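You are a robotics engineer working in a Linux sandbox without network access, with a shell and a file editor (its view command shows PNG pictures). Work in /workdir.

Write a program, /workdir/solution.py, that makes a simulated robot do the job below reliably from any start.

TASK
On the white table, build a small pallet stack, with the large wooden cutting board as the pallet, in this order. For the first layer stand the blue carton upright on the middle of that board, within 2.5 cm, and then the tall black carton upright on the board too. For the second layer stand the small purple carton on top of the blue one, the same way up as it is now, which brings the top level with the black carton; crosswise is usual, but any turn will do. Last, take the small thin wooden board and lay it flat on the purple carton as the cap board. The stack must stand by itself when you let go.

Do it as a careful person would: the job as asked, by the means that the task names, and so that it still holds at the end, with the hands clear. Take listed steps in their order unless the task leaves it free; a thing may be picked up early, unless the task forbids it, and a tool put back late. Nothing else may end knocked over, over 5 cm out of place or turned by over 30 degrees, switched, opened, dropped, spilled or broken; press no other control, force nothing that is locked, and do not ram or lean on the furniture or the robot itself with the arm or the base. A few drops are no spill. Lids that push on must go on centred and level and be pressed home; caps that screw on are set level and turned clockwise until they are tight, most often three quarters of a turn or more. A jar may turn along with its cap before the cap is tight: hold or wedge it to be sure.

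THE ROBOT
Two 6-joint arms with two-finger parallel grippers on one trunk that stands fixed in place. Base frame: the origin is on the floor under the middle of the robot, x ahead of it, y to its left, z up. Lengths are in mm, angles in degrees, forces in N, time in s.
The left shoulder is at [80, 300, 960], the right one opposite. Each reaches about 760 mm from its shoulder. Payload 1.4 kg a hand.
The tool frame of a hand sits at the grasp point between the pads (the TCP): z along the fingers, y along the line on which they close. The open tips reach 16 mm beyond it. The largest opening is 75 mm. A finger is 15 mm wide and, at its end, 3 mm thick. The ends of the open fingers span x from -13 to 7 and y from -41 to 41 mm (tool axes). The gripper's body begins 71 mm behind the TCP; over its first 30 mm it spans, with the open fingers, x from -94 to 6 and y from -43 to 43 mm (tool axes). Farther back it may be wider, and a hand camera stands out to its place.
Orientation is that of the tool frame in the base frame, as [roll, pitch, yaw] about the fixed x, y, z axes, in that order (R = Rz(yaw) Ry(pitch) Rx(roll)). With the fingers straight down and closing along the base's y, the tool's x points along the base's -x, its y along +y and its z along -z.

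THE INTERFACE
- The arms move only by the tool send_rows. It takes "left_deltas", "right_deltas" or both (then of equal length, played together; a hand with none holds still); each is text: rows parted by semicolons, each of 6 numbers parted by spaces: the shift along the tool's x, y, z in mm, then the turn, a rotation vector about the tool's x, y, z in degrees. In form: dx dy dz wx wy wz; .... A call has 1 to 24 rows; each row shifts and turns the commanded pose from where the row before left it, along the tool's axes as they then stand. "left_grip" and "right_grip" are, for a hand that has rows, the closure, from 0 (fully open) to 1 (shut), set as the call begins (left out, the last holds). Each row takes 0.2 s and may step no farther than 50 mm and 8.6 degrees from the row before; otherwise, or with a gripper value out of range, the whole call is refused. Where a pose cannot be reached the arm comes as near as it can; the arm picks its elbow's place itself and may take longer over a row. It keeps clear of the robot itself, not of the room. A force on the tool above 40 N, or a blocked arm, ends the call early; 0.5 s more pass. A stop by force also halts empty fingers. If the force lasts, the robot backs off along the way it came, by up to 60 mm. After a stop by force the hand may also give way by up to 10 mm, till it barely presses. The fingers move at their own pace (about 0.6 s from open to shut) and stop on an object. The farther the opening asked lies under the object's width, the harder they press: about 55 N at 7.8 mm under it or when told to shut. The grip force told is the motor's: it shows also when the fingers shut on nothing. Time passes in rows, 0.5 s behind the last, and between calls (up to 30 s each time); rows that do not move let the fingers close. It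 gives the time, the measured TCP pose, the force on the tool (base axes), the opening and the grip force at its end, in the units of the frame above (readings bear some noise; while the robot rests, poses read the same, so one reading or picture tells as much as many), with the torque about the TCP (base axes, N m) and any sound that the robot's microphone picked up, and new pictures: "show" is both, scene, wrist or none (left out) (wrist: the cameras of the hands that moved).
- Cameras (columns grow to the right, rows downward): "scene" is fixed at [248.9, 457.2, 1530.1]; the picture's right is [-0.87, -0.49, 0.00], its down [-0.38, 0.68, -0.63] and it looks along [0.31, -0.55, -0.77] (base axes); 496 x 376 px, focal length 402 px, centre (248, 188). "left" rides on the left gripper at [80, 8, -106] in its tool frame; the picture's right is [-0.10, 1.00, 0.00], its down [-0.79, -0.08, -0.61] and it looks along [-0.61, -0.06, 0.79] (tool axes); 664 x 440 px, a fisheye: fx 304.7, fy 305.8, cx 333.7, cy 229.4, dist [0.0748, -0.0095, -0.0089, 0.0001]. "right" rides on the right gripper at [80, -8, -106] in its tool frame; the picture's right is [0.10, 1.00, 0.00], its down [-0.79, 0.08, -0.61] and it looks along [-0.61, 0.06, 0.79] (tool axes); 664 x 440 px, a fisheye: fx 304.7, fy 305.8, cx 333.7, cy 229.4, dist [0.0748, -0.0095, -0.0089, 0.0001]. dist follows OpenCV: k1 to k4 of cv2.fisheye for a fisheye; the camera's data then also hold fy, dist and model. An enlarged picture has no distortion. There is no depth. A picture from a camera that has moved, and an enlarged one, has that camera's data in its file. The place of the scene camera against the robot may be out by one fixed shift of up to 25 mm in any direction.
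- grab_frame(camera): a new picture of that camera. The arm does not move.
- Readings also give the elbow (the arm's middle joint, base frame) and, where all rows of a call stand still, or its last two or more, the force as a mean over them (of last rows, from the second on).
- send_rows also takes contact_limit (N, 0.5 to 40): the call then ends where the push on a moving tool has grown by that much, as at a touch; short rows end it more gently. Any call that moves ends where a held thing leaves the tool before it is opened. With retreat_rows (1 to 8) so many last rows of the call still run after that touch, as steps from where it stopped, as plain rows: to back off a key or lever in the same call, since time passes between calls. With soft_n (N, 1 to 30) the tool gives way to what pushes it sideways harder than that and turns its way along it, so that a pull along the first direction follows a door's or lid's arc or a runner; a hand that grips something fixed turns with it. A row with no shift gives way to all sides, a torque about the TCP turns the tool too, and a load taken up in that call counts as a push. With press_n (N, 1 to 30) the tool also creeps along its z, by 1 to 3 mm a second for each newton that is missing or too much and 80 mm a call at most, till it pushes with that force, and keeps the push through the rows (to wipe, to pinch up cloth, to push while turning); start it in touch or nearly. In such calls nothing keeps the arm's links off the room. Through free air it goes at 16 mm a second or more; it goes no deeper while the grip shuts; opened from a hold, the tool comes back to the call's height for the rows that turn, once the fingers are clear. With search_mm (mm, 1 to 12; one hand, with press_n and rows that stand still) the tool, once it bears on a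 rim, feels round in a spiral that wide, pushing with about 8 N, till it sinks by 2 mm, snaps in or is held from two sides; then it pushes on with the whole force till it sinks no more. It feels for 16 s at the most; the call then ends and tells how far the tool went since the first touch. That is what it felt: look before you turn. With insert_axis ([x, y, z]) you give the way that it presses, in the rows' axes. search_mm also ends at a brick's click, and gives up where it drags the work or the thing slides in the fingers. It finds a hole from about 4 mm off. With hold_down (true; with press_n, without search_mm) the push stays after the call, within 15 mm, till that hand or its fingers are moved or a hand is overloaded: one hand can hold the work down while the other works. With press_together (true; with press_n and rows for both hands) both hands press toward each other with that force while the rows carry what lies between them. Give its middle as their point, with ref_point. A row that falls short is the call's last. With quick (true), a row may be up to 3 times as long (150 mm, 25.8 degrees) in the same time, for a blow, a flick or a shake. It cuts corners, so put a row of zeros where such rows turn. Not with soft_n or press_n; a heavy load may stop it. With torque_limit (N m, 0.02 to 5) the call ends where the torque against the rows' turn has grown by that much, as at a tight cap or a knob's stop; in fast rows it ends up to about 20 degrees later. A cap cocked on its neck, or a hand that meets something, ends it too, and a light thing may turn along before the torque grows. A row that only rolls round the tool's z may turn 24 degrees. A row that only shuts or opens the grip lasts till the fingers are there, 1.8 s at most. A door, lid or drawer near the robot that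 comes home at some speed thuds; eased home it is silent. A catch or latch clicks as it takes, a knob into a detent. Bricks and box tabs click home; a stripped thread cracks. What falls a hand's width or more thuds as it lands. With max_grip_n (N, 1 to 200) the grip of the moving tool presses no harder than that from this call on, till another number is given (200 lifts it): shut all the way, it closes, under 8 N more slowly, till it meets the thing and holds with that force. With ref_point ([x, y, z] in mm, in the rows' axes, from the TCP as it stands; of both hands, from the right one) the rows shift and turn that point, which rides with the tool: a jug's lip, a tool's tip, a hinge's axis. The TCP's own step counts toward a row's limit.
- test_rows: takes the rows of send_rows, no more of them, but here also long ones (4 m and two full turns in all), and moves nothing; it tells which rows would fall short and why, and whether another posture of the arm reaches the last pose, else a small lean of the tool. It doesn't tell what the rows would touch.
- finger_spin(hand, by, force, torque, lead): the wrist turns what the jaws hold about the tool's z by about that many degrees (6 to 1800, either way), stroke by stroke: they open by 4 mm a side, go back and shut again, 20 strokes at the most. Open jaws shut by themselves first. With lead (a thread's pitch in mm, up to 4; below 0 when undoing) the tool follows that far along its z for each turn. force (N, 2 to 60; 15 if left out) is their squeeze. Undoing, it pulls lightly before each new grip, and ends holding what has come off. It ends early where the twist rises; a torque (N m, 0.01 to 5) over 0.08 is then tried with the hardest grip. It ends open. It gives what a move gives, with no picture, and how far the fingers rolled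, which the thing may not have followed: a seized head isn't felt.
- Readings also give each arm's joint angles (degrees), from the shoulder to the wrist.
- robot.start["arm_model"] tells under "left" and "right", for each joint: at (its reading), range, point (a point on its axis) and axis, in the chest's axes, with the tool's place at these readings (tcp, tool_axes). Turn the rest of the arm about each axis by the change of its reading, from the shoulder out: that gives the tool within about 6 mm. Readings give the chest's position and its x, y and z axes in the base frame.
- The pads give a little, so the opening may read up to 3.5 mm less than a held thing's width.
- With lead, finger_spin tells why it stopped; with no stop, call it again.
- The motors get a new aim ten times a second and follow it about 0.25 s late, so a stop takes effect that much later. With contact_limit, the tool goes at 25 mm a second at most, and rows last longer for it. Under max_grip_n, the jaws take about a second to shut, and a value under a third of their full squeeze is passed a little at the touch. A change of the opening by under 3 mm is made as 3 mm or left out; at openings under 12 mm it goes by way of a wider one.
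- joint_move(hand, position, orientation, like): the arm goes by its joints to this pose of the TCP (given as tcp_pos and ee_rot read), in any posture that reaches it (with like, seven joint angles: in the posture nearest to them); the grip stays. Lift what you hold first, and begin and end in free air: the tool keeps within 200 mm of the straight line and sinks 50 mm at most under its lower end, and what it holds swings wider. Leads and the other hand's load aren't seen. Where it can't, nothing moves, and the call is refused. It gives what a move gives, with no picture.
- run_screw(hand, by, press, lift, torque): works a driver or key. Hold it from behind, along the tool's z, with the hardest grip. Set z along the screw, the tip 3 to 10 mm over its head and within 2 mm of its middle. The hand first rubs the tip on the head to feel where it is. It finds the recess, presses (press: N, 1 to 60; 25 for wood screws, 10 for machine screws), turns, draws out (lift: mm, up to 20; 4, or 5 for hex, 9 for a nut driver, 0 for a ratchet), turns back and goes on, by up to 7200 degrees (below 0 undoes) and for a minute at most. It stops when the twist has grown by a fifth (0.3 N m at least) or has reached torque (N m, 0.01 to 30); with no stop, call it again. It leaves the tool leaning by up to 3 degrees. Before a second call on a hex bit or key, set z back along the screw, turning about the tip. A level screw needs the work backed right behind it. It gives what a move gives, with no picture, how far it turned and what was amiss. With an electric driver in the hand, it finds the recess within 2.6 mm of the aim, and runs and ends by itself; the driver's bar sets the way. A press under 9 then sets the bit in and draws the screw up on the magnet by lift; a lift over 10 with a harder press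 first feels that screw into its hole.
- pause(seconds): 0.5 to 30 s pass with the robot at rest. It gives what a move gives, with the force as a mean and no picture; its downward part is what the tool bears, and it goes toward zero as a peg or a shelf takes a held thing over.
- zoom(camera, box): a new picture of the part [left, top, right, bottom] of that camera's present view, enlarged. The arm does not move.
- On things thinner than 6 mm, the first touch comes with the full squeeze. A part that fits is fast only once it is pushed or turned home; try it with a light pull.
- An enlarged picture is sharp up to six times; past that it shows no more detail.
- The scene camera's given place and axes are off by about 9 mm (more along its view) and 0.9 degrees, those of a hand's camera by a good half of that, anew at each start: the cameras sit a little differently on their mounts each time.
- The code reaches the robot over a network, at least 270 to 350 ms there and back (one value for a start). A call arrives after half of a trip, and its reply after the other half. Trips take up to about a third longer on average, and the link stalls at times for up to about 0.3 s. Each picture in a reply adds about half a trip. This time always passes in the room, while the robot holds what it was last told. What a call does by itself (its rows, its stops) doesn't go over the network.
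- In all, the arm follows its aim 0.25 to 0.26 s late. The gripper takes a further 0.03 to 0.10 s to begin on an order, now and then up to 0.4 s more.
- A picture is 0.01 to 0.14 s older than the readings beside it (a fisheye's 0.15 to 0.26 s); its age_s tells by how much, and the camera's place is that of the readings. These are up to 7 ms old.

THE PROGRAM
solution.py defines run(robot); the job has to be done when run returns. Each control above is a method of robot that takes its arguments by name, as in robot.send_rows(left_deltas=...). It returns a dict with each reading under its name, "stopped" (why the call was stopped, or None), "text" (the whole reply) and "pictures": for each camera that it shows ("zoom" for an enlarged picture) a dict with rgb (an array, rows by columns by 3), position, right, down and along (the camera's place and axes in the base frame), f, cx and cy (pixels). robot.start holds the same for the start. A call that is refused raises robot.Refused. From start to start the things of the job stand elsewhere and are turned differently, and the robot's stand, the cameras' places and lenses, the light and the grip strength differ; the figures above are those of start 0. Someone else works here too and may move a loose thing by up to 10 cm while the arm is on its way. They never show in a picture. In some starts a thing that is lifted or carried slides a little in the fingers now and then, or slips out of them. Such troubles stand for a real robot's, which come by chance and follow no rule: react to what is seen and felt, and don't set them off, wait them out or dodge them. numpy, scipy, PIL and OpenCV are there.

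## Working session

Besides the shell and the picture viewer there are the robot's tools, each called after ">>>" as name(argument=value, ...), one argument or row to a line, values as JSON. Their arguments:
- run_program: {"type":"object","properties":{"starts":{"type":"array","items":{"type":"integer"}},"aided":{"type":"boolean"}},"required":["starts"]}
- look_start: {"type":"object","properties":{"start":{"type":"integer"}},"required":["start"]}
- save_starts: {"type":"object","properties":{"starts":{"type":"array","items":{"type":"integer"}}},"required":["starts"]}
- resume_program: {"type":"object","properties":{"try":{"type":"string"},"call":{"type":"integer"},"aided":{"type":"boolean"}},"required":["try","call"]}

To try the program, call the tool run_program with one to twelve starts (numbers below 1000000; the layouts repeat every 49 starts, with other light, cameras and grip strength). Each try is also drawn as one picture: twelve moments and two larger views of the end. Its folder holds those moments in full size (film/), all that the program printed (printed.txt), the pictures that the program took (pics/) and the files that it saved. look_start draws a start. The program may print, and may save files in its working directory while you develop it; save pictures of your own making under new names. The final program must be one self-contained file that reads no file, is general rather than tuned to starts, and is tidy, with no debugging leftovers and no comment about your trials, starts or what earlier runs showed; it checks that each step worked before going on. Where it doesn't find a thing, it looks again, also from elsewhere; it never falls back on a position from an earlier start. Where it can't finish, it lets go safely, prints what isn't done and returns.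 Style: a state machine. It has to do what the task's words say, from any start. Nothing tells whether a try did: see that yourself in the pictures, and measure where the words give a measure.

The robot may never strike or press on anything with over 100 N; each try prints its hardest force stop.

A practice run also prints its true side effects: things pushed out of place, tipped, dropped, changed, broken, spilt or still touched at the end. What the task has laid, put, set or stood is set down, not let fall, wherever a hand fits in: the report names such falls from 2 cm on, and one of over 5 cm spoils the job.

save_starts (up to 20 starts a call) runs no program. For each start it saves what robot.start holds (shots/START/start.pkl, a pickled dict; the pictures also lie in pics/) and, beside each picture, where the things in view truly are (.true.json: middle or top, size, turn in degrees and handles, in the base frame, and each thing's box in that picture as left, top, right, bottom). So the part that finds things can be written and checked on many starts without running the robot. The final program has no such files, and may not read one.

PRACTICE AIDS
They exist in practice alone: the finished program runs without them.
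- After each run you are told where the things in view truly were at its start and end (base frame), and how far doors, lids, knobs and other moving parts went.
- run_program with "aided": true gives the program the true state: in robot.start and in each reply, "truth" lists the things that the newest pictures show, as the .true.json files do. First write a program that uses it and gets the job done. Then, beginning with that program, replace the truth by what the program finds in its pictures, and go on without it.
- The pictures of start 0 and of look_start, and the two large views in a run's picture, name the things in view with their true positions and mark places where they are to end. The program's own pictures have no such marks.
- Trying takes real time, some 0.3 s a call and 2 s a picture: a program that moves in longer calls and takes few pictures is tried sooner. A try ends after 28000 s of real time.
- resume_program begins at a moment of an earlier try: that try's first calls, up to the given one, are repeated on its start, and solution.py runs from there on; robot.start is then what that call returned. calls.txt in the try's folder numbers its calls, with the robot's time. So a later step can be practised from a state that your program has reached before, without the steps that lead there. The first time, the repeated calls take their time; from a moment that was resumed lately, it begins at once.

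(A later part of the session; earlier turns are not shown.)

>>> run_program(
  starts=[37,17,0,5,7,13,21,32,33,34,35,36],
  aided=true,
)

```text
start 37: the program ran to its end; ended at 734 s after 381 calls; force stops 0; side effects: none; picture: runs/018_start37/film.png
truly, at the start (base frame, mm): descaler box middle [735.0, 74.0, 825.0], turned 0.0 degrees; fruit board top [557.0, -111.0, 774.0], turned -21.0 degrees; clip box middle [508.0, 110.0, 862.0], turned -77.0 degrees; cream charger box middle [492.0, -302.0, 795.0], turned 172.0 degrees; sandwich board middle [670.0, -370.0, 885.0], turned 0.0 degrees; wooden board middle [557.0, -111.0, 767.0], turned -21.0 degrees; caddy tin middle [670.0, -370.0, 820.0], turned 0.0 degrees
truly, at the end (base frame, mm): descaler box middle [557.0, -112.0, 839.0], turned -20.0 degrees; fruit board top [557.0, -111.0, 774.0], turned -20.0 degrees; clip box middle [486.0, -27.0, 876.0], turned -109.0 degrees; cream charger box middle [553.0, -111.0, 938.0], turned -168.0 degrees; sandwich board middle [556.0, -110.0, 978.0], turned 42.0 degrees; bean-to-cup steam wand middle [358.0, -890.0, 1106.0], turned to -0.0 degrees (shut 0.0, open 50.0); caddy tin middle [670.0, -370.0, 820.0], turned 0.0 degrees
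truly, parts that move: bean-to-cup steam wand turns from 0 (shut) to 50 (open) degrees: -0 at the start, -0 to -0 on the way, -0 at the end
Interrupted: stopped in row 6 (left hand): the arm was blocked; the commanded pose is now the measured one
The stack is built.

start 17: the program ran to its end; ended at 870 s after 464 calls; force stops 0; side effects: none; picture: runs/018_start17/film.png
truly, at the start (base frame, mm): descaler box middle [529.0, 128.0, 825.0], turned 0.0 degrees; fruit board top [476.0, -43.0, 774.0], turned -5.0 degrees; clip box middle [418.0, 176.0, 862.0], turned 36.0 degrees; cream charger box middle [427.0, -403.0, 795.0], turned -138.0 degrees; sandwich board middle [570.0, -370.0, 885.0], turned 0.0 degrees; caddy tin middle [570.0, -370.0, 820.0], turned 0.0 degrees; wooden board middle [476.0, -43.0, 767.0], turned -5.0 degrees; menu wedge middle [650.0, 410.0, 665.0], turned -90.0 degrees; spare hopper middle [680.0, 570.0, 690.0], turned 0.0 degrees
truly, at the end (base frame, mm): descaler box middle [474.0, -44.0, 839.0], turned -6.0 degrees; fruit board top [476.0, -43.0, 774.0], turned -5.0 degrees; clip box middle [383.0, 20.0, 876.0], turned -96.0 degrees; cream charger box middle [476.0, -46.0, 938.0], turned -95.0 degrees; sandwich board middle [473.0, -46.0, 978.0], turned 63.0 degrees; caddy tin middle [570.0, -370.0, 820.0], turned 0.0 degrees; bean-to-cup steam wand middle [258.0, -890.0, 1106.0], turned to -0.0 degrees (shut 0.0, open 50.0)
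truly, parts that move: bean-to-cup steam wand turns from 0 (shut) to 50 (open) degrees: -0 at the start, -0 to -0 on the way, -0 at the end
The stack is built.

start 0: the program ran to its end; ended at 814 s after 401 calls; force stops 0; side effects: none; picture: runs/018_start0/film.png
truly, at the start (base frame, mm): descaler box middle [691.0, 152.0, 825.0], turned 0.0 degrees; fruit board top [617.0, -111.0, 774.0], turned -15.0 degrees; clip box middle [566.0, 94.0, 862.0], turned 142.0 degrees; cream charger box middle [525.0, -297.0, 795.0], turned -170.0 degrees; sandwich board middle [670.0, -320.0, 885.0], turned 0.0 degrees; caddy tin middle [670.0, -320.0, 820.0], turned 0.0 degrees; wooden board middle [617.0, -111.0, 767.0], turned -15.0 degrees
truly, at the end (base frame, mm): descaler box middle [616.0, -114.0, 839.0], turned -15.0 degrees; fruit board top [617.0, -111.0, 774.0], turned -15.0 degrees; clip box middle [537.0, -35.0, 876.0], turned -105.0 degrees; cream charger box middle [616.0, -112.0, 938.0], turned -134.0 degrees; sandwich board middle [614.0, -110.0, 978.0], turned 46.0 degrees; bean-to-cup steam wand middle [358.0, -840.0, 1106.0], turned to -0.0 degrees (shut 0.0, open 50.0); caddy tin middle [670.0, -320.0, 820.0], turned 0.0 degrees
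truly, parts that move: bean-to-cup steam wand turns from 0 (shut) to 50 (open) degrees: -0 at the start, -0 to -0 on the way, -0 at the end
The stack is built.

start 5: the program ran to its end; ended at 1161 s after 620 calls; force stops 0; side effects: none; picture: runs/018_start5/film.png
truly, at the start (base frame, mm): descaler box middle [768.0, 166.0, 825.0], turned 0.0 degrees; fruit board top [725.0, -140.0, 774.0], turned 107.0 degrees; clip box middle [498.0, 104.0, 862.0], turned 7.0 degrees; cream charger box middle [463.0, -409.0, 795.0], turned -64.0 degrees; sandwich board middle [670.0, -370.0, 885.0], turned 0.0 degrees; caddy tin middle [670.0, -370.0, 820.0], turned 0.0 degrees; wooden board middle [725.0, -140.0, 767.0], turned 107.0 degrees
truly, at the end (base frame, mm): descaler box middle [724.0, -141.0, 839.0], turned 17.0 degrees; fruit board top [725.0, -140.0, 774.0], turned 107.0 degrees; clip box middle [646.0, -60.0, 876.0], turned 17.0 degrees; cream charger box middle [723.0, -141.0, 938.0], turned 16.0 degrees; sandwich board middle [725.0, -137.0, 978.0], turned 26.0 degrees; bean-to-cup steam wand middle [358.0, -890.0, 1106.0], turned to -0.0 degrees (shut 0.0, open 50.0); caddy tin middle [670.0, -370.0, 820.0], turned 0.0 degrees
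truly, parts that move: bean-to-cup steam wand turns from 0 (shut) to 50 (open) degrees: -0 at the start, -0 to -0 on the way, -0 at the end
The stack is built.

start 7: the program ran to its end; ended at 706 s after 374 calls; force stops 0; side effects: none; picture: runs/018_start7/film.png
truly, at the start (base frame, mm): descaler box middle [484.0, 129.0, 825.0], turned 0.0 degrees; fruit board top [571.0, -44.0, 774.0], turned -4.0 degrees; clip box middle [512.0, 237.0, 862.0], turned 99.0 degrees; cream charger box middle [493.0, -327.0, 795.0], turned 52.0 degrees; sandwich board middle [620.0, -320.0, 885.0], turned 0.0 degrees; caddy tin middle [620.0, -320.0, 820.0], turned 0.0 degrees; wooden board middle [571.0, -44.0, 767.0], turned -4.0 degrees
truly, at the end (base frame, mm): descaler box middle [570.0, -45.0, 839.0], turned -3.0 degrees; fruit board top [571.0, -44.0, 774.0], turned -4.0 degrees; clip box middle [477.0, 15.0, 876.0], turned 87.0 degrees; cream charger box middle [572.0, -43.0, 938.0], turned 87.0 degrees; sandwich board middle [571.0, -38.0, 978.0], turned 77.0 degrees; caddy tin middle [620.0, -320.0, 820.0], turned 0.0 degrees
truly, parts that move: bean-to-cup steam wand turns from 0 (shut) to 50 (open) degrees: -0 at the start, -0 to -0 on the way, -0 at the end
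The stack is built.

start 13: the program ran to its end; ended at 917 s after 486 calls; force stops 0; side effects: none; picture: runs/018_start13/film.png
truly, at the start (base frame, mm): descaler box middle [578.0, 154.0, 825.0], turned 0.0 degrees; fruit board top [596.0, -45.0, 774.0], turned -173.0 degrees; clip box middle [434.0, 193.0, 862.0], turned 50.0 degrees; cream charger box middle [417.0, -248.0, 795.0], turned 114.0 degrees; sandwich board middle [620.0, -370.0, 885.0], turned 0.0 degrees; caddy tin middle [620.0, -370.0, 820.0], turned 0.0 degrees; wooden board middle [596.0, -45.0, 767.0], turned -173.0 degrees
truly, at the end (base frame, mm): descaler box middle [593.0, -45.0, 839.0], turned 7.0 degrees; fruit board top [596.0, -45.0, 774.0], turned -173.0 degrees; clip box middle [491.0, -4.0, 876.0], turned 97.0 degrees; cream charger box middle [594.0, -44.0, 938.0], turned -112.0 degrees; sandwich board middle [596.0, -44.0, 978.0], turned 97.0 degrees; caddy tin middle [620.0, -370.0, 820.0], turned 0.0 degrees
truly, parts that move: bean-to-cup steam wand turns from 0 (shut) to 50 (open) degrees: -0 at the start, -0 to -0 on the way, -0 at the end
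The stack is built.

start 21: the program ran to its end; ended at 907 s after 448 calls; force stops 0; side effects: none; picture: runs/018_start21/film.png
truly, at the start (base frame, mm): descaler box middle [630.0, 179.0, 825.0], turned 0.0 degrees; fruit board top [545.0, -73.0, 774.0], turned -171.0 degrees; clip box middle [475.0, 136.0, 862.0], turned -142.0 degrees; cream charger box middle [461.0, -317.0, 795.0], turned -114.0 degrees; sandwich board middle [620.0, -370.0, 885.0], turned 0.0 degrees; caddy tin middle [620.0, -370.0, 820.0], turned 0.0 degrees; wooden board middle [545.0, -73.0, 767.0], turned -171.0 degrees; menu wedge middle [700.0, 410.0, 665.0], turned -90.0 degrees
truly, at the end (base frame, mm): descaler box middle [543.0, -76.0, 839.0], turned 9.0 degrees; fruit board top [545.0, -73.0, 774.0], turned -171.0 degrees; clip box middle [635.0, -5.0, 876.0], turned 99.0 degrees; cream charger box middle [542.0, -72.0, 938.0], turned -169.0 degrees; sandwich board middle [542.0, -70.0, 978.0], turned 101.0 degrees; caddy tin middle [620.0, -370.0, 820.0], turned 0.0 degrees
truly, parts that move: bean-to-cup steam wand turns from 0 (shut) to 50 (open) degrees: -0 at the start, -0 to -0 on the way, -0 at the end
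The stack is built.

start 32: the program ran to its end; ended at 852 s after 443 calls; force stops 0; side effects: none; picture: runs/018_start32/film.png
truly, at the start (base frame, mm): descaler box middle [546.0, 190.0, 825.0], turned 0.0 degrees; fruit board top [594.0, -85.0, 774.0], turned 166.0 degrees; clip box middle [352.0, 177.0, 862.0], turned 23.0 degrees; cream charger box middle [367.0, -372.0, 795.0], turned 63.0 degrees; sandwich board middle [570.0, -320.0, 885.0], turned 0.0 degrees; caddy tin middle [570.0, -320.0, 820.0], turned 0.0 degrees; wooden board middle [594.0, -85.0, 767.0], turned 166.0 degrees; menu wedge middle [650.0, 460.0, 665.0], turned -90.0 degrees
truly, at the end (base frame, mm): descaler box middle [594.0, -84.0, 839.0], turned -14.0 degrees; fruit board top [594.0, -85.0, 774.0], turned 166.0 degrees; clip box middle [513.0, -13.0, 876.0], turned 76.0 degrees; cream charger box middle [594.0, -83.0, 938.0], turned 76.0 degrees; sandwich board middle [592.0, -84.0, 978.0], turned 76.0 degrees; caddy tin middle [570.0, -320.0, 820.0], turned 0.0 degrees; bean-to-cup steam wand middle [258.0, -840.0, 1106.0], turned to -0.0 degrees (shut 0.0, open 50.0)
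truly, parts that move: bean-to-cup steam wand turns from 0 (shut) to 50 (open) degrees: -0 at the start, -0 to -0 on the way, -0 at the end
The stack is built.

start 33: the program ran to its end; ended at 728 s after 386 calls; force stops 0; side effects: none; picture: runs/018_start33/film.png
truly, at the start (base frame, mm): descaler box middle [707.0, 60.0, 825.0], turned 0.0 degrees; fruit board top [484.0, -35.0, 774.0], turned -16.0 degrees; clip box middle [522.0, 170.0, 862.0], turned -154.0 degrees; cream charger box middle [442.0, -334.0, 795.0], turned 142.0 degrees; sandwich board middle [620.0, -320.0, 885.0], turned 0.0 degrees; caddy tin middle [620.0, -320.0, 820.0], turned 0.0 degrees; wooden board middle [484.0, -35.0, 767.0], turned -16.0 degrees; menu wedge middle [700.0, 460.0, 665.0], turned -90.0 degrees
truly, at the end (base frame, mm): descaler box middle [482.0, -35.0, 839.0], turned -16.0 degrees; fruit board top [484.0, -35.0, 774.0], turned -16.0 degrees; clip box middle [402.0, 39.0, 876.0], turned -108.0 degrees; cream charger box middle [483.0, -34.0, 938.0], turned -106.0 degrees; sandwich board middle [484.0, -35.0, 978.0], turned 53.0 degrees; caddy tin middle [620.0, -320.0, 820.0], turned 0.0 degrees
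truly, parts that move: bean-to-cup steam wand turns from 0 (shut) to 50 (open) degrees: -0 at the start, -0 to -0 on the way, -0 at the end
The stack is built.

start 34: the program ran to its end; ended at 729 s after 365 calls; force stops 0; side effects: none; picture: runs/018_start34/film.png
truly, at the start (base frame, mm): descaler box middle [664.0, 169.0, 825.0], turned 0.0 degrees; fruit board top [463.0, -17.0, 774.0], turned -2.0 degrees; clip box middle [354.0, 231.0, 862.0], turned -147.0 degrees; cream charger box middle [417.0, -251.0, 795.0], turned -112.0 degrees; sandwich board middle [570.0, -270.0, 885.0], turned 0.0 degrees; caddy tin middle [570.0, -270.0, 820.0], turned 0.0 degrees; wooden board middle [463.0, -17.0, 767.0], turned -2.0 degrees; menu wedge middle [650.0, 510.0, 665.0], turned -90.0 degrees
truly, at the end (base frame, mm): descaler box middle [459.0, -16.0, 839.0], turned -2.0 degrees; fruit board top [463.0, -17.0, 774.0], turned -2.0 degrees; clip box middle [366.0, 41.0, 876.0], turned 89.0 degrees; cream charger box middle [458.0, -19.0, 938.0], turned -77.0 degrees; sandwich board middle [459.0, -20.0, 978.0], turned 62.0 degrees; bean-to-cup steam wand middle [258.0, -790.0, 1106.0], turned to -0.0 degrees (shut 0.0, open 50.0); caddy tin middle [570.0, -270.0, 820.0], turned 0.0 degrees
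truly, parts that move: bean-to-cup steam wand turns from 0 (shut) to 50 (open) degrees: -0 at the start, -0 to -0 on the way, -0 at the end
The stack is built.

start 35: the program ran to its end; ended at 796 s after 425 calls; force stops 0; side effects: none; picture: runs/018_start35/film.png
truly, at the start (base frame, mm): descaler box middle [627.0, 143.0, 825.0], turned 0.0 degrees; fruit board top [624.0, -131.0, 774.0], turned 13.0 degrees; clip box middle [513.0, 115.0, 862.0], turned 21.0 degrees; cream charger box middle [473.0, -324.0, 795.0], turned -33.0 degrees; sandwich board middle [620.0, -370.0, 885.0], turned 0.0 degrees; caddy tin middle [620.0, -370.0, 820.0], turned 0.0 degrees; wooden board middle [624.0, -131.0, 767.0], turned 13.0 degrees; menu wedge middle [700.0, 410.0, 665.0], turned -90.0 degrees
truly, at the end (base frame, mm): descaler box middle [624.0, -131.0, 839.0], turned -48.0 degrees; fruit board top [624.0, -131.0, 774.0], turned 13.0 degrees; clip box middle [516.0, -99.0, 876.0], turned -77.0 degrees; cream charger box middle [624.0, -133.0, 938.0], turned 41.0 degrees; sandwich board middle [624.0, -132.0, 978.0], turned 71.0 degrees; caddy tin middle [620.0, -370.0, 820.0], turned 0.0 degrees
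truly, parts that move: bean-to-cup steam wand turns from 0 (shut) to 50 (open) degrees: -0 at the start, -0 to -0 on the way, -0 at the end
The stack is built.

start 36: the program ran to its end; ended at 663 s after 354 calls; force stops 0; side effects: none; picture: runs/018_start36/film.png
truly, at the start (base frame, mm): descaler box middle [603.0, 120.0, 825.0], turned 0.0 degrees; fruit board top [579.0, -68.0, 774.0], turned -8.0 degrees; clip box middle [404.0, 174.0, 862.0], turned 144.0 degrees; cream charger box middle [357.0, -227.0, 795.0], turned 174.0 degrees; sandwich board middle [570.0, -370.0, 885.0], turned 0.0 degrees; caddy tin middle [570.0, -370.0, 820.0], turned 0.0 degrees; wooden board middle [579.0, -68.0, 767.0], turned -8.0 degrees; menu wedge middle [650.0, 410.0, 665.0], turned -90.0 degrees; spare hopper middle [680.0, 570.0, 690.0], turned 0.0 degrees
truly, at the end (base frame, mm): descaler box middle [578.0, -70.0, 839.0], turned -8.0 degrees; fruit board top [579.0, -68.0, 774.0], turned -8.0 degrees; clip box middle [491.0, 0.0, 876.0], turned 83.0 degrees; cream charger box middle [577.0, -69.0, 938.0], turned -127.0 degrees; sandwich board middle [576.0, -69.0, 978.0], turned 52.0 degrees; caddy tin middle [570.0, -370.0, 820.0], turned 0.0 degrees; bean-to-cup steam wand middle [258.0, -890.0, 1106.0], turned to -0.0 degrees (shut 0.0, open 50.0)
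truly, parts that move: bean-to-cup steam wand turns from 0 (shut) to 50 (open) degrees: -0 at the start, -0 to -0 on the way, -0 at the end
The stack is built.
```

```bash
cd /workdir; ls; ls dev tools; ls runs | tail -30; wc -l dev/p*.py
```

```text
dev
dev_bak_013
dev_bak_014
dev_bak_015
pics
runs
shots
solution.py
start0
tools
view
dev:
__pycache__
data.py
exp_grip.py
harness.py
kin.py
mont.py
p1_geometry.py
p2_robot.py
p3_vision.py
p4_arm.py
p5_plan.py
p6_scene.py
p7_job.py
perc.py
replay.py
top.py
viz.py

tools:
build.py
cache.py
calls.py
hand.py
inhand.py
mc.py
ov.py
pics.py
plan.py
sag.py
slides.py
stub.sh
sub.py
surv.py
014_start37
014_start4
014_start6
014_start8
015_start15
015_start17
015_start23
015_start24
015_start25
015_start26
015_start27
015_start28
015_start31
015_start37
015_start4
015_start8
016_start37
017_start37
018_start0
018_start13
018_start17
018_start21
018_start32
018_start33
018_start34
018_start35
018_start36
018_start37
018_start5
018_start7
   182 dev/p1_geometry.py
   123 dev/p2_robot.py
   337 dev/p3_vision.py
   219 dev/p4_arm.py
   528 dev/p5_plan.py
   292 dev/p6_scene.py
   390 dev/p7_job.py
    57 dev/perc.py
  2128 total
```

```bash
cd /workdir; rm -rf dev_bak_018; cp -r dev dev_bak_018; cat dev/p1_geometry.py dev/p2_robot.py
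```

```text
import numpy as np
import cv2
from scipy.linalg import block_diag
from scipy.spatial import ConvexHull
from scipy.spatial.transform import Rotation

# ---------------------------------------------------------------- poses (4 x 4, mm and degrees)

UP = np.array([0.0, 0.0, 1.0])


def turn(axis, degrees):
    """Rotation about axis 0, 1 or 2; for an array of angles, one matrix each."""
    a = np.radians(degrees)
    i, j = (axis + 1) % 3, (axis + 2) % 3
    R = np.zeros(np.shape(a) + (3, 3))
    R[..., axis, axis] = 1
    R[..., i, i] = R[..., j, j] = np.cos(a)
    R[..., j, i] = np.sin(a)
    R[..., i, j] = -np.sin(a)
    return R


def pose(R=np.eye(3), p=(0, 0, 0)):
    T = np.zeros(np.broadcast_shapes(np.shape(R)[:-2], np.shape(p)[:-1]) + (4, 4))
    T[..., :3, :3], T[..., :3, 3], T[..., 3, 3] = R, p, 1
    return T


def inverse(T):
    R = np.swapaxes(T[..., :3, :3], -1, -2)
    return pose(R, -(R @ T[..., :3, 3:])[..., 0])


def carry(T, points):
    return points @ np.swapaxes(T[..., :3, :3], -1, -2) + T[..., None, :3, 3]


def shifted(T, d):
    return pose(T[..., :3, :3], T[..., :3, 3] + d)


def nudged(T, twist):
    """T shifted by twist[:3] and turned about its own origin by twist[3:], in the outer axes."""
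    return pose(Rotation.from_rotvec(twist[3:], degrees=True).as_matrix() @ T[:3, :3], T[:3, 3] + twist[:3])


def twist_between(A, B):
    """The twist that nudges A into B."""
    return np.r_[B[:3, 3] - A[:3, 3], Rotation.from_matrix(B[:3, :3] @ A[:3, :3].T).as_rotvec(degrees=True)]


def apart(A, B):
    """Distance and angle between two poses."""
    t = twist_between(A, B)
    return np.linalg.norm(t[:3]), np.linalg.norm(t[3:])


def yaw_of(T):
    return np.degrees(np.arctan2(T[1, 0] - T[0, 1], T[0, 0] + T[1, 1]))


def lean_of(T):
    return np.degrees(np.arccos(np.clip(T[2, 2], -1, 1)))


def levelled(T, pivot):
    """T tipped about a point till its most nearly upright axis is upright."""
    axis = np.abs(T[2, :3]).argmax()
    tip = np.cross(T[:3, axis] * np.sign(T[2, axis]), UP)
    R = Rotation.from_rotvec(unit(tip) * np.arcsin(min(np.linalg.norm(tip), 1))).as_matrix()
    return pose(R, pivot - R @ pivot) @ T


def unit(v):
    return v / np.maximum(np.linalg.norm(v, axis=-1, keepdims=True), 1e-9)


def grid(*axes):
    return np.stack(np.meshgrid(*axes, indexing="ij"), -1).reshape(-1, len(axes)).astype(float)


# ---------------------------------------------------------------- the shapes of things

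class Solid:
    """A convex solid: its corners, its face planes, and its edges with the two faces at each."""

    def __init__(self, corners):
        hull = ConvexHull(corners)
        self.corners = hull.points[hull.vertices]
        self.planes, face = np.unique(hull.equations.round(5) + 0.0, axis=0, return_inverse=True)
        edges = [(np.delete(tri, k), (face[i], face[j])) for i, tri in enumerate(hull.simplices)
                 for k, j in enumerate(hull.neighbors[i]) if face[i] < face[j]]
        self.edge_ends = hull.points[np.array([e[0] for e in edges])]
        self.edge_faces = np.array([e[1] for e in edges])
        self.half = np.abs(self.corners).max(0)
        self.roof, self.round = None, False

    def distance(self, x, y, z):
        """The signed distance of points from the box or cylinder round the solid, less the parts above its roof."""
        if self.round:
            x, y = np.hypot(x, y), 0 * y
        a, b, c = (np.abs(v) - float(h) for v, h in zip((x, y, z), self.half))
        d = np.sqrt(np.maximum(a, 0) ** 2 + np.maximum(b, 0) ** 2 + np.maximum(c, 0) ** 2) + np.minimum(np.maximum(np.maximum(a, b), c), 0)
        return d if self.roof is None else np.maximum(d, (z - self.half[2] + self.roof * np.abs(y)) / np.hypot(1, self.roof))

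    def skin(self):
        """Points on the faces of that box, closer together on its edges."""
        steps = [np.linspace(-h, h, 2 * int(h / 26 + 1) + 1) for h in self.half]
        fine = [np.linspace(-h, h, int(h / 5) + 2) for h in self.half]
        faces, edges = grid(*steps), grid(*fine)
        return np.r_[faces[(np.abs(faces) == self.half).sum(1) == 1], edges[(np.abs(edges) == self.half).sum(1) >= 2]]

    def outline(self, eye, step):
        """Points on the outline as seen from eye, about step radians apart, with their edges' directions."""
        facing = self.planes[:, :3] @ eye + self.planes[:, 3] > 0
        ends = self.edge_ends[facing[self.edge_faces[:, 0]] != facing[self.edge_faces[:, 1]]]
        points, directions = [np.zeros((0, 3))], [np.zeros((0, 3))]
        for a, b in ends:
            u, v = unit(a - eye), unit(b - eye)
            n = int(np.arccos(np.clip(u @ v, -1, 1)) / step + 0.4)
            t = (np.arange(n) + 0.5) / max(n, 1)
            wa, wb = (1 - t) / np.linalg.norm(a - eye), t / np.linalg.norm(b - eye)
            points.append((wa[:, None] * a + wb[:, None] * b) / (wa + wb)[:, None])
            d = unit(b - a)
            directions.append(np.tile(d * np.sign(np.cross(u, d) @ (self.corners.mean(0) - eye)), (n, 1)))
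        return np.concatenate(points), np.concatenate(directions)

    def entry(self, eye, rays):
        """Where eye + t * ray enters the solid (inf where it misses)."""
        speed = rays @ self.planes[:, :3].T
        speed[np.abs(speed) < 1e-9] = 1e-9
        t = -(self.planes[:, :3] @ eye + self.planes[:, 3]) / speed
        near = np.where(speed < 0, t, 0).max(1)
        return np.where(near < np.where(speed > 0, t, np.inf).min(1), near, np.inf)


def mirrored(points):
    """The points with their mirror images in x and in y."""
    return np.concatenate([np.array(points, float) * [i, j, 1] for i in (1, -1) for j in (1, -1)])


def block(x, y, z):
    return Solid(mirrored([(x / 2, y / 2, z / 2), (x / 2, y / 2, -z / 2)]))


def board(x, y, z, corner, bevel):
    return Solid(mirrored([(x / 2 - corner + (corner - inset) * np.cos(a), y / 2 - corner + (corner - inset) * np.sin(a), h)
                           for inset, h in ((bevel, z / 2), (0, z / 2 - bevel), (0, bevel - z / 2), (bevel, -z / 2))
                           for a in np.radians([0, 30, 60, 90])]))


def gabled(x, y, z, roof, bevel):
    solid = Solid(mirrored([(x / 2 - along, w, h) for along, inset in ((0, bevel), (bevel, 0)) for w, h in
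                            ((y / 2 - inset, -z / 2 + inset + 0.8), (y / 2 - inset, z / 2 - roof - inset / 2), (0, z / 2 - inset))]))
    solid.half, solid.roof = np.array([x, y, z]) / 2, 2 * roof / y
    return solid


def cylinder(diameter, bottom, top):
    solid = Solid([turn(2, angle) @ (diameter / 2, 0, h) for angle in range(0, 360, 15) for h in (bottom, top)])
    solid.round = True
    return solid


def label(diameter, bottom, top):
    """A label round a tin, less its upper rim, whose far half the tin hides."""
    solid = cylinder(diameter, bottom, top)
    seen = solid.edge_ends[..., 2].min(1) < top
    solid.edge_ends, solid.edge_faces = solid.edge_ends[seen], solid.edge_faces[seen]
    return solid


SHAPES = {
    "table": block(500, 700, 1),
    "pallet": board(280, 200, 14, 12, 1.5),
    "blue": block(90, 50, 130),
    "black": gabled(70, 60, 205, 18.5, 2.0),
    "purple": block(100, 40, 70),
    "cap": block(190, 132, 10),
    "tin": cylinder(84, -60, 60),
}
from p1_geometry import *  #DEV


# ---------------------------------------------------------------- the arms

SIDES = {"left": 1.0, "right": -1.0}
UPPER_ARM, FOREARM, WRIST_LINK, ELBOW_BEND = 264.0, 252.25, 74.0, 13.76
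WRIST = np.array([-44.0, 0.0, -166.3])          # where the last two axes cross, in the tool frame
JOINT_LOW = np.array([-100.0, -88.0, ELBOW_BEND, -88.0, 8.0, -118.0])
JOINT_HIGH = np.array([100.0, 118.0, 165.0, 88.0, 172.0, 118.0])
FINGERS_DOWN = np.diag([-1.0, 1.0, -1.0])
FULL_OPENING = 75.0


def other(side):
    return "left" if side == "right" else "right"


def shoulder_axis(side):
    return np.array([60.0, 300.0 * SIDES[side], 960.0])


def tool_axes(heading, tilt, roll=0.0):
    """Fingers down, then rolled, tilted forward and headed."""
    return turn(2, heading) @ turn(1, -np.asarray(tilt, float)) @ turn(2, roll) @ FINGERS_DOWN


def skeleton(side, q):
    """For joint angles q (..., 6): the tool pose, and shoulder, elbow, wrist joint, wrist and wrist motor."""
    s = SIDES[side]
    swing = turn(2, -s * q[..., 0])
    pitch = q[..., 1] + q[..., 2] + q[..., 3]
    points = [shoulder_axis(side) + 20 * swing[..., 0]]
    for length, angle in ((UPPER_ARM, q[..., 1]), (FOREARM, q[..., 1] + q[..., 2] - ELBOW_BEND), (WRIST_LINK, pitch)):
        points.append(points[-1] + length * (swing @ turn(1, angle))[..., 2])
    link = swing @ turn(1, pitch - 180)
    R = link @ turn(0, s * (q[..., 4] - 90)) @ turn(2, s * q[..., 5]) @ FINGERS_DOWN
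    return pose(R, points[-1] - R @ WRIST), np.stack(points + [points[-1] + 65 * link[..., 0]], -2)


def joints_for(side, T):
    """Joint angles for tool poses T; NaN where the wrist is out of reach."""
    s = SIDES[side]
    W = T[..., :3, 3] + T[..., :3, :3] @ WRIST - shoulder_axis(side)
    heading = np.degrees(np.arctan2(W[..., 1], W[..., 0]))
    M = turn(2, -heading) @ T[..., :3, :3] @ FINGERS_DOWN
    pitch = np.arctan2(M[..., 0, 2], M[..., 2, 2]) + np.pi
    r = np.hypot(W[..., 0], W[..., 1]) - 20 - WRIST_LINK * np.sin(pitch)
    h = W[..., 2] - WRIST_LINK * np.cos(pitch)
    k = (r * r + h * h - UPPER_ARM ** 2 - FOREARM ** 2) / (2 * UPPER_ARM * FOREARM)
    bend = np.arccos(np.where(np.abs(k) <= 1, k, np.nan))
    lift = np.degrees(np.arctan2(r, h) - np.arctan2(FOREARM * np.sin(bend), UPPER_ARM + FOREARM * k))
    elbow = np.degrees(bend) + ELBOW_BEND
    return np.stack([-s * heading, lift, elbow, np.degrees(pitch) - lift - elbow,
                     90 + s * np.degrees(np.arcsin(np.clip(-M[..., 1, 2], -1, 1))),
                     s * np.degrees(np.arctan2(M[..., 1, 0], M[..., 1, 1]))], -1)


def joint_room(q):
    """Degrees left to the nearest joint limit."""
    return np.nan_to_num(np.minimum(q - JOINT_LOW, JOINT_HIGH - q).min(-1), nan=-99.0)


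def elbow_room(q):
    """Degrees left till the arm is so nearly straight that its own friction reads as a great force."""
    return np.nan_to_num(q[..., 2] - ELBOW_BEND - 11, nan=-99.0)


def arm_balls(points):
    """The arm's links, from the points of skeleton(), as balls: centres and radii."""
    links = ((0, 1, 8, 42), (1, 2, 8, 42), (2, 3, 3, 38), (3, 4, 3, 42))
    centres = [points[..., a, None, :] + (points[..., b, None, :] - points[..., a, None, :]) * np.linspace(0, 1, n)[:, None]
               for a, b, n, _ in links]
    return np.concatenate(centres, -2), np.concatenate([np.full(n, r) for _, _, n, r in links])


def finger_points(opening, s):
    """Points on one finger's inner and outer face (tool frame)."""
    rows = ((16, -7, 3), (5, -16, 5), (-6, -26, 6), (-17, -37, 8), (-27, -47, 12), (-37, -60, 17),
            (-46, -76, 21), (-54, -95, 25), (-71, -95, 25))
    return np.array([(x, s * (opening / 2 + y), z) for z, back, thick in rows for y in (0, thick)
                     for x in np.linspace(back, 7, int((7 - back) / 15) + 2)])


def hand_balls(opening):
    """The gripper with its camera as balls (tool frame): the fingers' skin first, then the rest."""
    fingers = np.concatenate([finger_points(opening, s) for s in (1, -1)])
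    rest = [(*p, 13) for p in grid(np.linspace(-82, -6, 5), np.linspace(-33, 33, 5), [-77])]
    rest += [(-44, 0, z, 31) for z in (-105, -130, -155, -180)] + [(-82, 0, -102, 18)]
    rest += [(x, 0, -121, 12) for x in np.linspace(-5, 67, 7)] + [(84, 0, -118, 22)]
    balls = np.concatenate([np.c_[fingers, np.zeros(len(fingers))], rest])
    return balls[:, :3], balls[:, 3]


def hand_solids(opening):
    """The gripper as convex solids (tool frame), for what it hides from a camera."""
    fingers = [finger_points(opening, s) for s in (1, -1)]
    parts = [f[keep] for f in fingers for keep in (f[:, 2] >= -17, (f[:, 2] <= -17) & (f[:, 0] >= -61), f[:, 2] <= -37)]
    parts += [grid((-95, 7), (-46, 46), (-63, -92)), grid((-74, -14), (-30, 30), (-92, -200))]
    return [Solid(p) for p in parts]


class OpenJaws:
    """The outline that the open gripper shows its own camera (tool frame)."""

    OUTER = [(7, 1.5, 16), (7, 2.9, 10), (7, 4.2, 2), (7, 5.8, -8), (7, 8.9, -18), (7, 13.3, -28), (7, 17.4, -38),
             (7, 20.8, -46), (7, 22.8, -52)]
    INNER = [(-49.6, 2.9, -28), (-38.1, 1.7, -18), (-28.8, 1.1, -8), (-19.7, 0.4, 2), (-12.5, 0.4, 10), (-7, 0.3, 16)]

    def __init__(self, side):
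        lines = [((np.array(line) + [0, FULL_OPENING / 2, 0]) * [1, s, 1])[::s] for line in (self.OUTER, self.INNER) for s in (1, -1)]
        for z, ys in ((-63.5, np.linspace(4, 21, 4)), (-73.4, -np.linspace(7, 21, 4))):
            lines.append(grid([7], np.sort(SIDES[side] * ys), [z]))
        a, b = np.concatenate([line[:-1] for line in lines]), np.concatenate([line[1:] for line in lines])
        self.points = np.concatenate([a + t * (b - a) for t in (0.17, 0.5, 0.83)])
        self.directions = np.tile(unit(b - a), (3, 1))

    def outline(self, eye, step):
        return self.points, self.directions


# What the cameras go by: the tin's red label, and else the whole shapes.
LOOKS = {**SHAPES, "tin": label(83, -57, 36), **{side: OpenJaws(side) for side in SIDES}}
```

```bash
cd /workdir; cat dev/p3_vision.py
```

```text
from p2_robot import *  #DEV


# ---------------------------------------------------------------- cameras and colours

COLOUR = {"table": "white", "pallet": "wood", "cap": "wood", "tin": "red", "blue": "blue", "purple": "purple", "black": "black",
          "left": "black", "right": "black"}
CARTONS = ("blue", "black", "purple")
TABLE_TOP = 760.0


class Frame:
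    """A pose under estimation: in the base frame or on a parent, with its prior and that prior's spread."""

    def __init__(self, T, parent=None):
        self.T, self.parent = T, parent
        self.expect(np.zeros(6))

    def expect(self, spread, T=None):
        self.T = self.T if T is None else T
        spread = np.array(spread, float)
        self.prior, self.covariance = self.T, spread if spread.ndim == 2 else np.diag(np.maximum(spread, 1e-3) ** 2)
        return self

    def world(self):
        return self.T if self.parent is None else self.parent.world() @ self.T

    def lineage(self):
        return [self] + (self.parent.lineage() if self.parent else [])

    def motion(self, X):
        """How world points X riding on this frame move with its twist: (n, 3, 6)."""
        A = np.eye(3) if self.parent is None else self.parent.world()[:3, :3]
        spin = np.radians(np.cross(A.T[None], (X - self.world()[:3, 3])[:, None])).transpose(0, 2, 1)
        return np.concatenate([np.broadcast_to(A, spin.shape), spin], 2)


def camera_pose(picture):
    R = np.stack([picture["right"], picture["down"], picture["along"]], 1)
    return pose(Rotation.from_matrix(R).as_matrix(), picture["position"])


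def above(x, level, softness):
    return 0.5 + 0.5 * np.tanh((x - level) / (2 * softness))


def pick(image, uv):
    """The image's values at the pixel places uv (..., 2), interpolated."""
    flat = np.asarray(uv, np.float32).reshape(-1, 2)
    padded = np.resize(flat, (-(-max(len(flat), 1) // 1024), 1024, 2))
    values = cv2.remap(image, padded, None, cv2.INTER_LINEAR, borderMode=cv2.BORDER_REPLICATE)
    return values.reshape((-1,) + image.shape[2:])[:len(flat)].reshape(uv.shape[:-1] + image.shape[2:])


class View:
    """One picture, with the frame of its camera."""

    def __init__(self, picture, camera):
        self.camera = camera
        self.rgb = cv2.GaussianBlur(np.asarray(picture["rgb"], np.float32), (0, 0), 0.7)
        self.focal = np.array([picture["f"], picture.get("fy", picture["f"])], float)
        self.centre = np.array([picture["cx"], picture["cy"]], float)
        self.size = np.array(self.rgb.shape[1::-1])
        self.angles = self.radii = None
        if picture.get("model") == "fisheye":
            self.angles = np.linspace(0, 1.45, 300)
            self.radii = self.angles * np.polyval(np.r_[picture["dist"][::-1], 1], self.angles ** 2)
        self.robot_depth = np.full(self.rgb.shape[:2], 1e5, np.float32)
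        self.colours = {}

    def eye(self):
        return self.camera.world()[:3, 3]

    def pixels(self, C):
        """Pixel places of points in the camera's axes; far outside the picture for those it can't see."""
        if self.angles is None:
            scale = 1 / np.maximum(C[..., 2], 1e-3)
        else:
            r = np.maximum(np.hypot(C[..., 0], C[..., 1]), 1e-6)
            scale = np.interp(np.arctan2(r, C[..., 2]), self.angles, self.radii, right=50.0) / r
        return np.clip(C[..., :2] * scale[..., None] * self.focal + self.centre, -2e4, 2e4)

    def project(self, X):
        T = self.camera.world()
        return self.pixels((X - T[:3, 3]) @ T[:3, :3])

    def rays(self, uv):
        """Unit rays (base frame) through pixel places."""
        m = (uv - self.centre) / self.focal
        r = np.maximum(np.linalg.norm(m, axis=-1, keepdims=True), 1e-9)
        angle = np.arctan(r) if self.angles is None else np.interp(r, self.radii, self.angles)
        return np.concatenate([m / r * np.sin(angle), np.cos(angle)], -1) @ self.camera.world()[:3, :3].T

    def inside(self, uv, margin=3):
        ok = ((uv > margin) & (uv < self.size - 1 - margin)).all(-1)
        if self.angles is not None:
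            ok &= np.linalg.norm((uv - self.centre) / self.focal, axis=-1) < 1.1
        return ok

    def sparse_pixels(self, step):
        return grid(np.arange(step / 2, self.size[1], step), np.arange(step / 2, self.size[0], step))[:, ::-1]

    def tint(self):
        """The camera's colour cast, from where the white table is expected."""
        uv = self.sparse_pixels(4)
        rays, eye = self.rays(uv), self.eye()
        hit = eye + rays * ((TABLE_TOP - eye[2]) / np.minimum(rays[:, 2:], -1e-6))
        zone = (np.abs(hit[:, 0] - 600) < 250) & (np.abs(hit[:, 1] + 50) < 380)
        c = pick(self.rgb, uv[zone])
        c = c[c[:, 2] > 0.7 * np.percentile(c[:, 2], 80)] + 1
        unclipped = c[c.max(1) < 250]
        c = unclipped if len(unclipped) > 40 else c
        cool = c[:, 2] / c[:, 0]
        return np.median((c / c[:, 2:])[cool >= np.percentile(cool, 30)], 0)

    def balance(self, tint):
        """Maps of how well each pixel fits each colour."""
        white = tint * max(np.percentile((self.rgb / tint).min(2), 92), 110)
        L = np.log((self.rgb / white.astype(np.float32)) + 0.03)
        red, blue, light = L[..., 0] - L[..., 1], L[..., 2] - L[..., 1], L[..., 1]
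        grey = 1 - above(np.hypot(red, blue), 0.2, 0.03)
        self.colours = {
            "blue": above(blue - red, 0.33, 0.05) * above(-red, 0.04, 0.03),
            "purple": above(red + blue, 0.28, 0.05) * above(np.minimum(red, blue), 0.05, 0.025),
            "red": above(red, 0.58, 0.07),
            "wood": above(red - blue, 0.28, 0.035) * above(light, -1.35, 0.1) * above(-red, -0.42, 0.04) * above(-blue, 0.1, 0.03),
            "black": above(-light, 0.95, 0.12) * np.maximum(grey, above(-light, 2.2, 0.1)),
            "dark": above(-light, 0.55, 0.1) * above(blue - red, -0.3, 0.04),
            "white": np.clip(1 + light / 0.6, 0, 1) * grey,
            "light": light}
        return self

    def mask_robot(self, solids, balls):
        """Note how far off the robot is in each pixel: solids are (Solid, pose) pairs, balls (centres, radii)."""
        uv = self.sparse_pixels(4)
        rays, eye = self.rays(uv), self.eye()
        depth = np.full(len(uv), 1e5)
        for solid, T in solids:
            depth = np.minimum(depth, solid.entry(carry(inverse(T), eye[None])[0], rays @ T[:3, :3]))
        for centre, radius in zip(*balls):
            along = rays @ (centre - eye)
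            hit = (along > 0) & (np.sum((centre - eye) ** 2) - along ** 2 < radius ** 2)
            depth[hit] = np.minimum(depth[hit], along[hit] - radius)
        coarse = depth.reshape(-1, len(np.arange(2, self.size[0], 4))).astype(np.float32)
        self.robot_depth = cv2.resize(cv2.erode(coarse, np.ones((3, 3))), tuple(self.size), interpolation=cv2.INTER_NEAREST)
        return self

    def clear(self, name, X, uv, things):
        """Which of these points of a thing are in plain sight, and not in front of something of the same colour."""
        eye = self.eye()
        distance = np.linalg.norm(X - eye, axis=-1)
        ok = self.inside(uv) & (pick(self.robot_depth, uv.round()) > (1e4 if name == "black" else distance))
        for n, frame in things.items():
            if n not in (name, "table") and ok.any():
                T = frame.world()
                entry = SHAPES[n].entry(carry(inverse(T), eye[None])[0], (X[ok] - eye) @ T[:3, :3])
                ok[ok] = entry > (1e3 if COLOUR[n] == COLOUR[name] else 0.99)
        return ok

    def outline(self, name, T, spacing):
        """Points on the outline of a thing at pose T, about spacing pixels apart, and the way outward at each."""
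        P, D = LOOKS[name].outline(carry(inverse(T), self.eye()[None])[0], spacing / self.focal[0])
        X = carry(T, P)
        return X, unit(np.cross(D @ T[:3, :3].T, X - self.eye()))


# ---------------------------------------------------------------- fitting shapes to pictures

def find_edges(view, name, things, reach):
    """Along a thing's expected outline: the points, their pixel normals, how far off its edge lies, and how surely."""
    X, out = view.outline(name, things[name].world(), 10 if name == "table" else 5)
    uv = view.project(X)
    normal = unit(view.project(X + 0.1 * out) - uv)
    slack = min(reach, 3) * out * np.linalg.norm(X - view.eye(), axis=1, keepdims=True) / view.focal[0]
    ok = view.clear(name, X + slack, view.project(X + slack), things) & view.clear(name, X - slack, view.project(X - slack), things)
    X, uv, normal = X[ok], uv[ok], normal[ok]
    if not len(X):
        return X, normal, np.zeros(0), np.zeros(0)
    steps = np.arange(-reach - 4, reach + 5.0)
    lines = (uv[:, None, None] + steps[:, None, None] * normal[:, None, None]
             + np.array([-1.5, 0, 1.5])[:, None] * (normal @ [[0, 1], [-1, 0]])[:, None, None])
    n = 2 * reach + 1

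    def beside(colour, way):
        member = pick(view.colours[colour], lines).mean(2)
        return sum(member[:, 4 + way * k:4 + way * k + n] for k in (2, 3, 4)) / 3

    colour = pick(view.rgb, lines).mean(2)
    slope = np.linalg.norm(colour[:, 2:] - colour[:, :-2], axis=2)
    sharp = np.maximum(slope[:, 3:-3] - 0.5 * (slope[:, 1:-5] + slope[:, 5:-1]), 0)         # the rims of shadows are soft
    likely = np.clip((beside(COLOUR[name], -1) - beside(COLOUR[name], 1) - 0.2) / 0.3, 0, 1)
    if name in CARTONS:
        likely = np.maximum(likely, 0.6 * beside("dark", -1) * (1 - (name != "black") * beside(COLOUR[name], 1)))
    if name == "black":                                                                      # near wood it takes on its hue
        inner, outer = beside("light", -1), beside("light", 1)
        likely = np.maximum(likely, 0.8 * above(-inner, 1.1, 0.1) * above(outer - inner, 0.3, 0.06))
    weight = likely * np.clip((sharp - 2) / 7, 0, 1) * view.inside(lines[:, 4:-4, 1])
    best = (weight * sharp ** 0.5 * np.exp(-0.5 * (steps[4:-4] / reach) ** 2)).argmax(1)
    rows = np.arange(len(X))
    a, b, c = (slope[rows, best + 3 + k] for k in (-1, 0, 1))
    return X, normal, steps[best + 4] + np.clip(0.5 * (a - c) / np.minimum(a - 2 * b + c, -1e-3), -0.7, 0.7), weight[rows, best]


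def pixel_gradient(view, X, normal):
    """How far each point moves along its pixel normal for a millimetre along each base axis."""
    return np.einsum("nkp,np->nk", view.project(X[:, None] + 0.1 * np.eye(3)) - view.project(X)[:, None], normal) / 0.1


def fit(views, things, free, reaches=(12, 8, 5, 3, 3), names=None):
    """Move the free frames so that the things' outlines meet the edges in the views. Gives each one's information."""
    column = {frame: 6 * i for i, frame in enumerate(free)}
    stiffness = block_diag(*[np.linalg.inv(f.covariance) for f in free])
    for reach in reaches:
        blocks, offsets, weights = [np.zeros((0, len(stiffness)))], [np.zeros(0)], [np.zeros(0)]
        for view in views:
            for name in names or things:
                X, normal, offset, weight = find_edges(view, name, things, reach)
                gradient = pixel_gradient(view, X, normal)
                J = np.zeros((len(X), len(stiffness)))
                for frames, sign in ((things[name].lineage(), 1), (view.camera.lineage(), -1)):
                    for frame in frames:
                        if frame in column:
                            J[:, column[frame]:column[frame] + 6] += sign * np.einsum("nk,nkj->nj", gradient, frame.motion(X))
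                blocks.append(J)
                offsets.append(offset)
                weights.append(weight * (0.4 if name == "table" else 1))
        J, offset, weight = np.concatenate(blocks), np.concatenate(offsets), np.concatenate(weights)
        pull = stiffness @ np.concatenate([twist_between(f.T, f.prior) for f in free])
        step = np.zeros(len(stiffness))
        for scale in (0.8, 0.5, 0.35, 0.3):
            w = weight / (1 + ((offset - J @ step) / (scale * reach)) ** 2) ** 2 / (0.4 * reach) ** 2
            H = J.T @ (J * w[:, None]) + stiffness
            step = np.linalg.solve(H, J.T @ (w * offset) + pull)
        for frame, i in column.items():
            frame.T = nudged(frame.T, step[i:i + 6])
    return {frame: H[i:i + 6, i:i + 6] for frame, i in column.items()}


def agreement(views, name, things, across=None):
    """How many outline points of a thing should show in the views, and at how many an edge is really there.
    With across, only the edges count that lie across this direction."""
    expected = found = 0
    for view in views:
        X, normal, offset, weight = find_edges(view, name, things, 4)
        counted = np.ones(len(X), bool) if across is None else np.abs(unit(pixel_gradient(view, X, normal)) @ across) > 0.3
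        expected, found = expected + counted.sum(), found + weight[counted & (np.abs(offset) < 1.8)].sum()
    return expected, found


# ---------------------------------------------------------------- coarse search

def probes(view, name, T, spacing, width):
    """Points on a thing's outline, with the step (width mm, or 3 pixels at least) to just outside it."""
    distance = np.linalg.norm(T[:3, 3] - view.eye())
    X, out = view.outline(name, T, spacing * view.focal[0] / distance)
    depth = np.linalg.norm(X - view.eye(), axis=1, keepdims=True)
    return X, out * np.maximum(width, 3 * depth / view.focal[0])


def evidence(view, name, inner, outer, valid):
    """For pairs of pixel places: up to 1 where the thing's colour ends between them, below 0 where it is missing."""
    member = view.colours[COLOUR[name]]
    within, beyond = pick(member, inner), pick(member, outer)
    return (within * (1 - beyond) - 0.6 * (1 - within)) * (valid & view.inside(inner) & view.inside(outer))


def scan(views, name, things, T, shifts, width):
    """The evidence for a thing at pose T under each of the shifts."""
    total = np.zeros(len(shifts))
    for view in views:
        X, out = probes(view, name, T, 14, width)
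        if len(X):
            X = X + shifts[:, None]
            inner = view.project(X - out)
            valid = view.clear(name, X - out, inner, things)
            total += evidence(view, name, inner, view.project(X + out), valid).sum(1)
    return total


def shows(views, name, centre, radius):
    """Whether any view has the thing's colour near this place."""
    X = centre + grid(*[np.linspace(-radius, radius, 7)] * 2, [-20, 0, 20])
    return any((pick(v.colours[COLOUR[name]], v.project(X)) * v.inside(v.project(X)) > 0.5).sum() >= 2 for v in views)


def search(views, name, things, starts):
    """The pose with the best evidence for a thing within 50 mm of any of these; None if there is hardly any."""
    coarse = grid(*[np.arange(-43.75, 50, 12.5)] * 2, [0])
    found = []
    for T in starts:
        scores = scan(views, name, {}, T, coarse, 9)
        found.append((scores.max(), shifted(T, coarse[scores.argmax()])))
    fine = grid(*[np.arange(-12, 13, 4)] * 2, [0])
    best = (3, None)
    for _, T in sorted(found, key=lambda f: -f[0])[:10]:
        for angle in (0, -7, 7):
            turned = nudged(T, np.array([0, 0, 0, 0, 0, angle]))
            scores = scan(views, name, things, turned, fine, 5)
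            best = max(best, (scores.max(), shifted(turned, fine[scores.argmax()])), key=lambda f: f[0])
    return best[1]


def realign(view, things, frame, degrees):
    """Turn the frame that carries the view's camera, by up to so many degrees, till the things match the picture."""
    centre, limit = np.zeros(3), degrees
    for width in (10, 5):
        turns = centre + grid(*[np.linspace(-limit, limit, 9)] * 3)
        R = Rotation.from_rotvec(turns, degrees=True).as_matrix()
        pivot = frame.world()[:3, 3]
        cameras = inverse(pose(R, pivot - R @ pivot) @ view.camera.world())
        total = -2.0 * np.sum(turns ** 2, 1) / degrees ** 2
        for name, thing in things.items():
            X, out = probes(view, name, thing.world(), 40 if name == "table" else 14, width)
            keep = view.inside(view.project(X), -40)
            if keep.any() and frame not in thing.lineage():
                X, out = X[keep], out[keep]
                inner, outer = view.pixels(carry(cameras, X - out)), view.pixels(carry(cameras, X + out))
                valid = view.clear(name, X, view.project(X), things) & (pick(view.robot_depth, inner.round()) > 1e4)
                total += evidence(view, name, inner, outer, valid).sum(1)
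        centre, limit = turns[total.argmax()], limit / 3
    frame.T = nudged(frame.T, np.r_[0, 0, 0, centre])


def calibrate_mount(views, side, mount):
    """Where a hand's camera really sits, from how its open fingers show in these views."""
    jaws = {side: Frame(np.eye(4))}
    camera = Frame(mount).expect([5, 4, 5, 0.3, 0.3, 0.3])
    shifts = grid(*[np.arange(-13.5, 14, 1.5)] * 3)
    total = -0.02 * np.sum(shifts ** 2, 1)
    for view in views:
        view.camera = camera
        X, out = view.outline(side, np.eye(4), 5)
        X = X - shifts[:, None]
        total += evidence(view, side, view.project(X - 1.5 * out), view.project(X + 1.5 * out), True).sum(1)
    camera.T = shifted(camera.T, shifts[total.argmax()])
    fit(views, jaws, [camera], (8, 5, 4, 3))
    return camera.T
```

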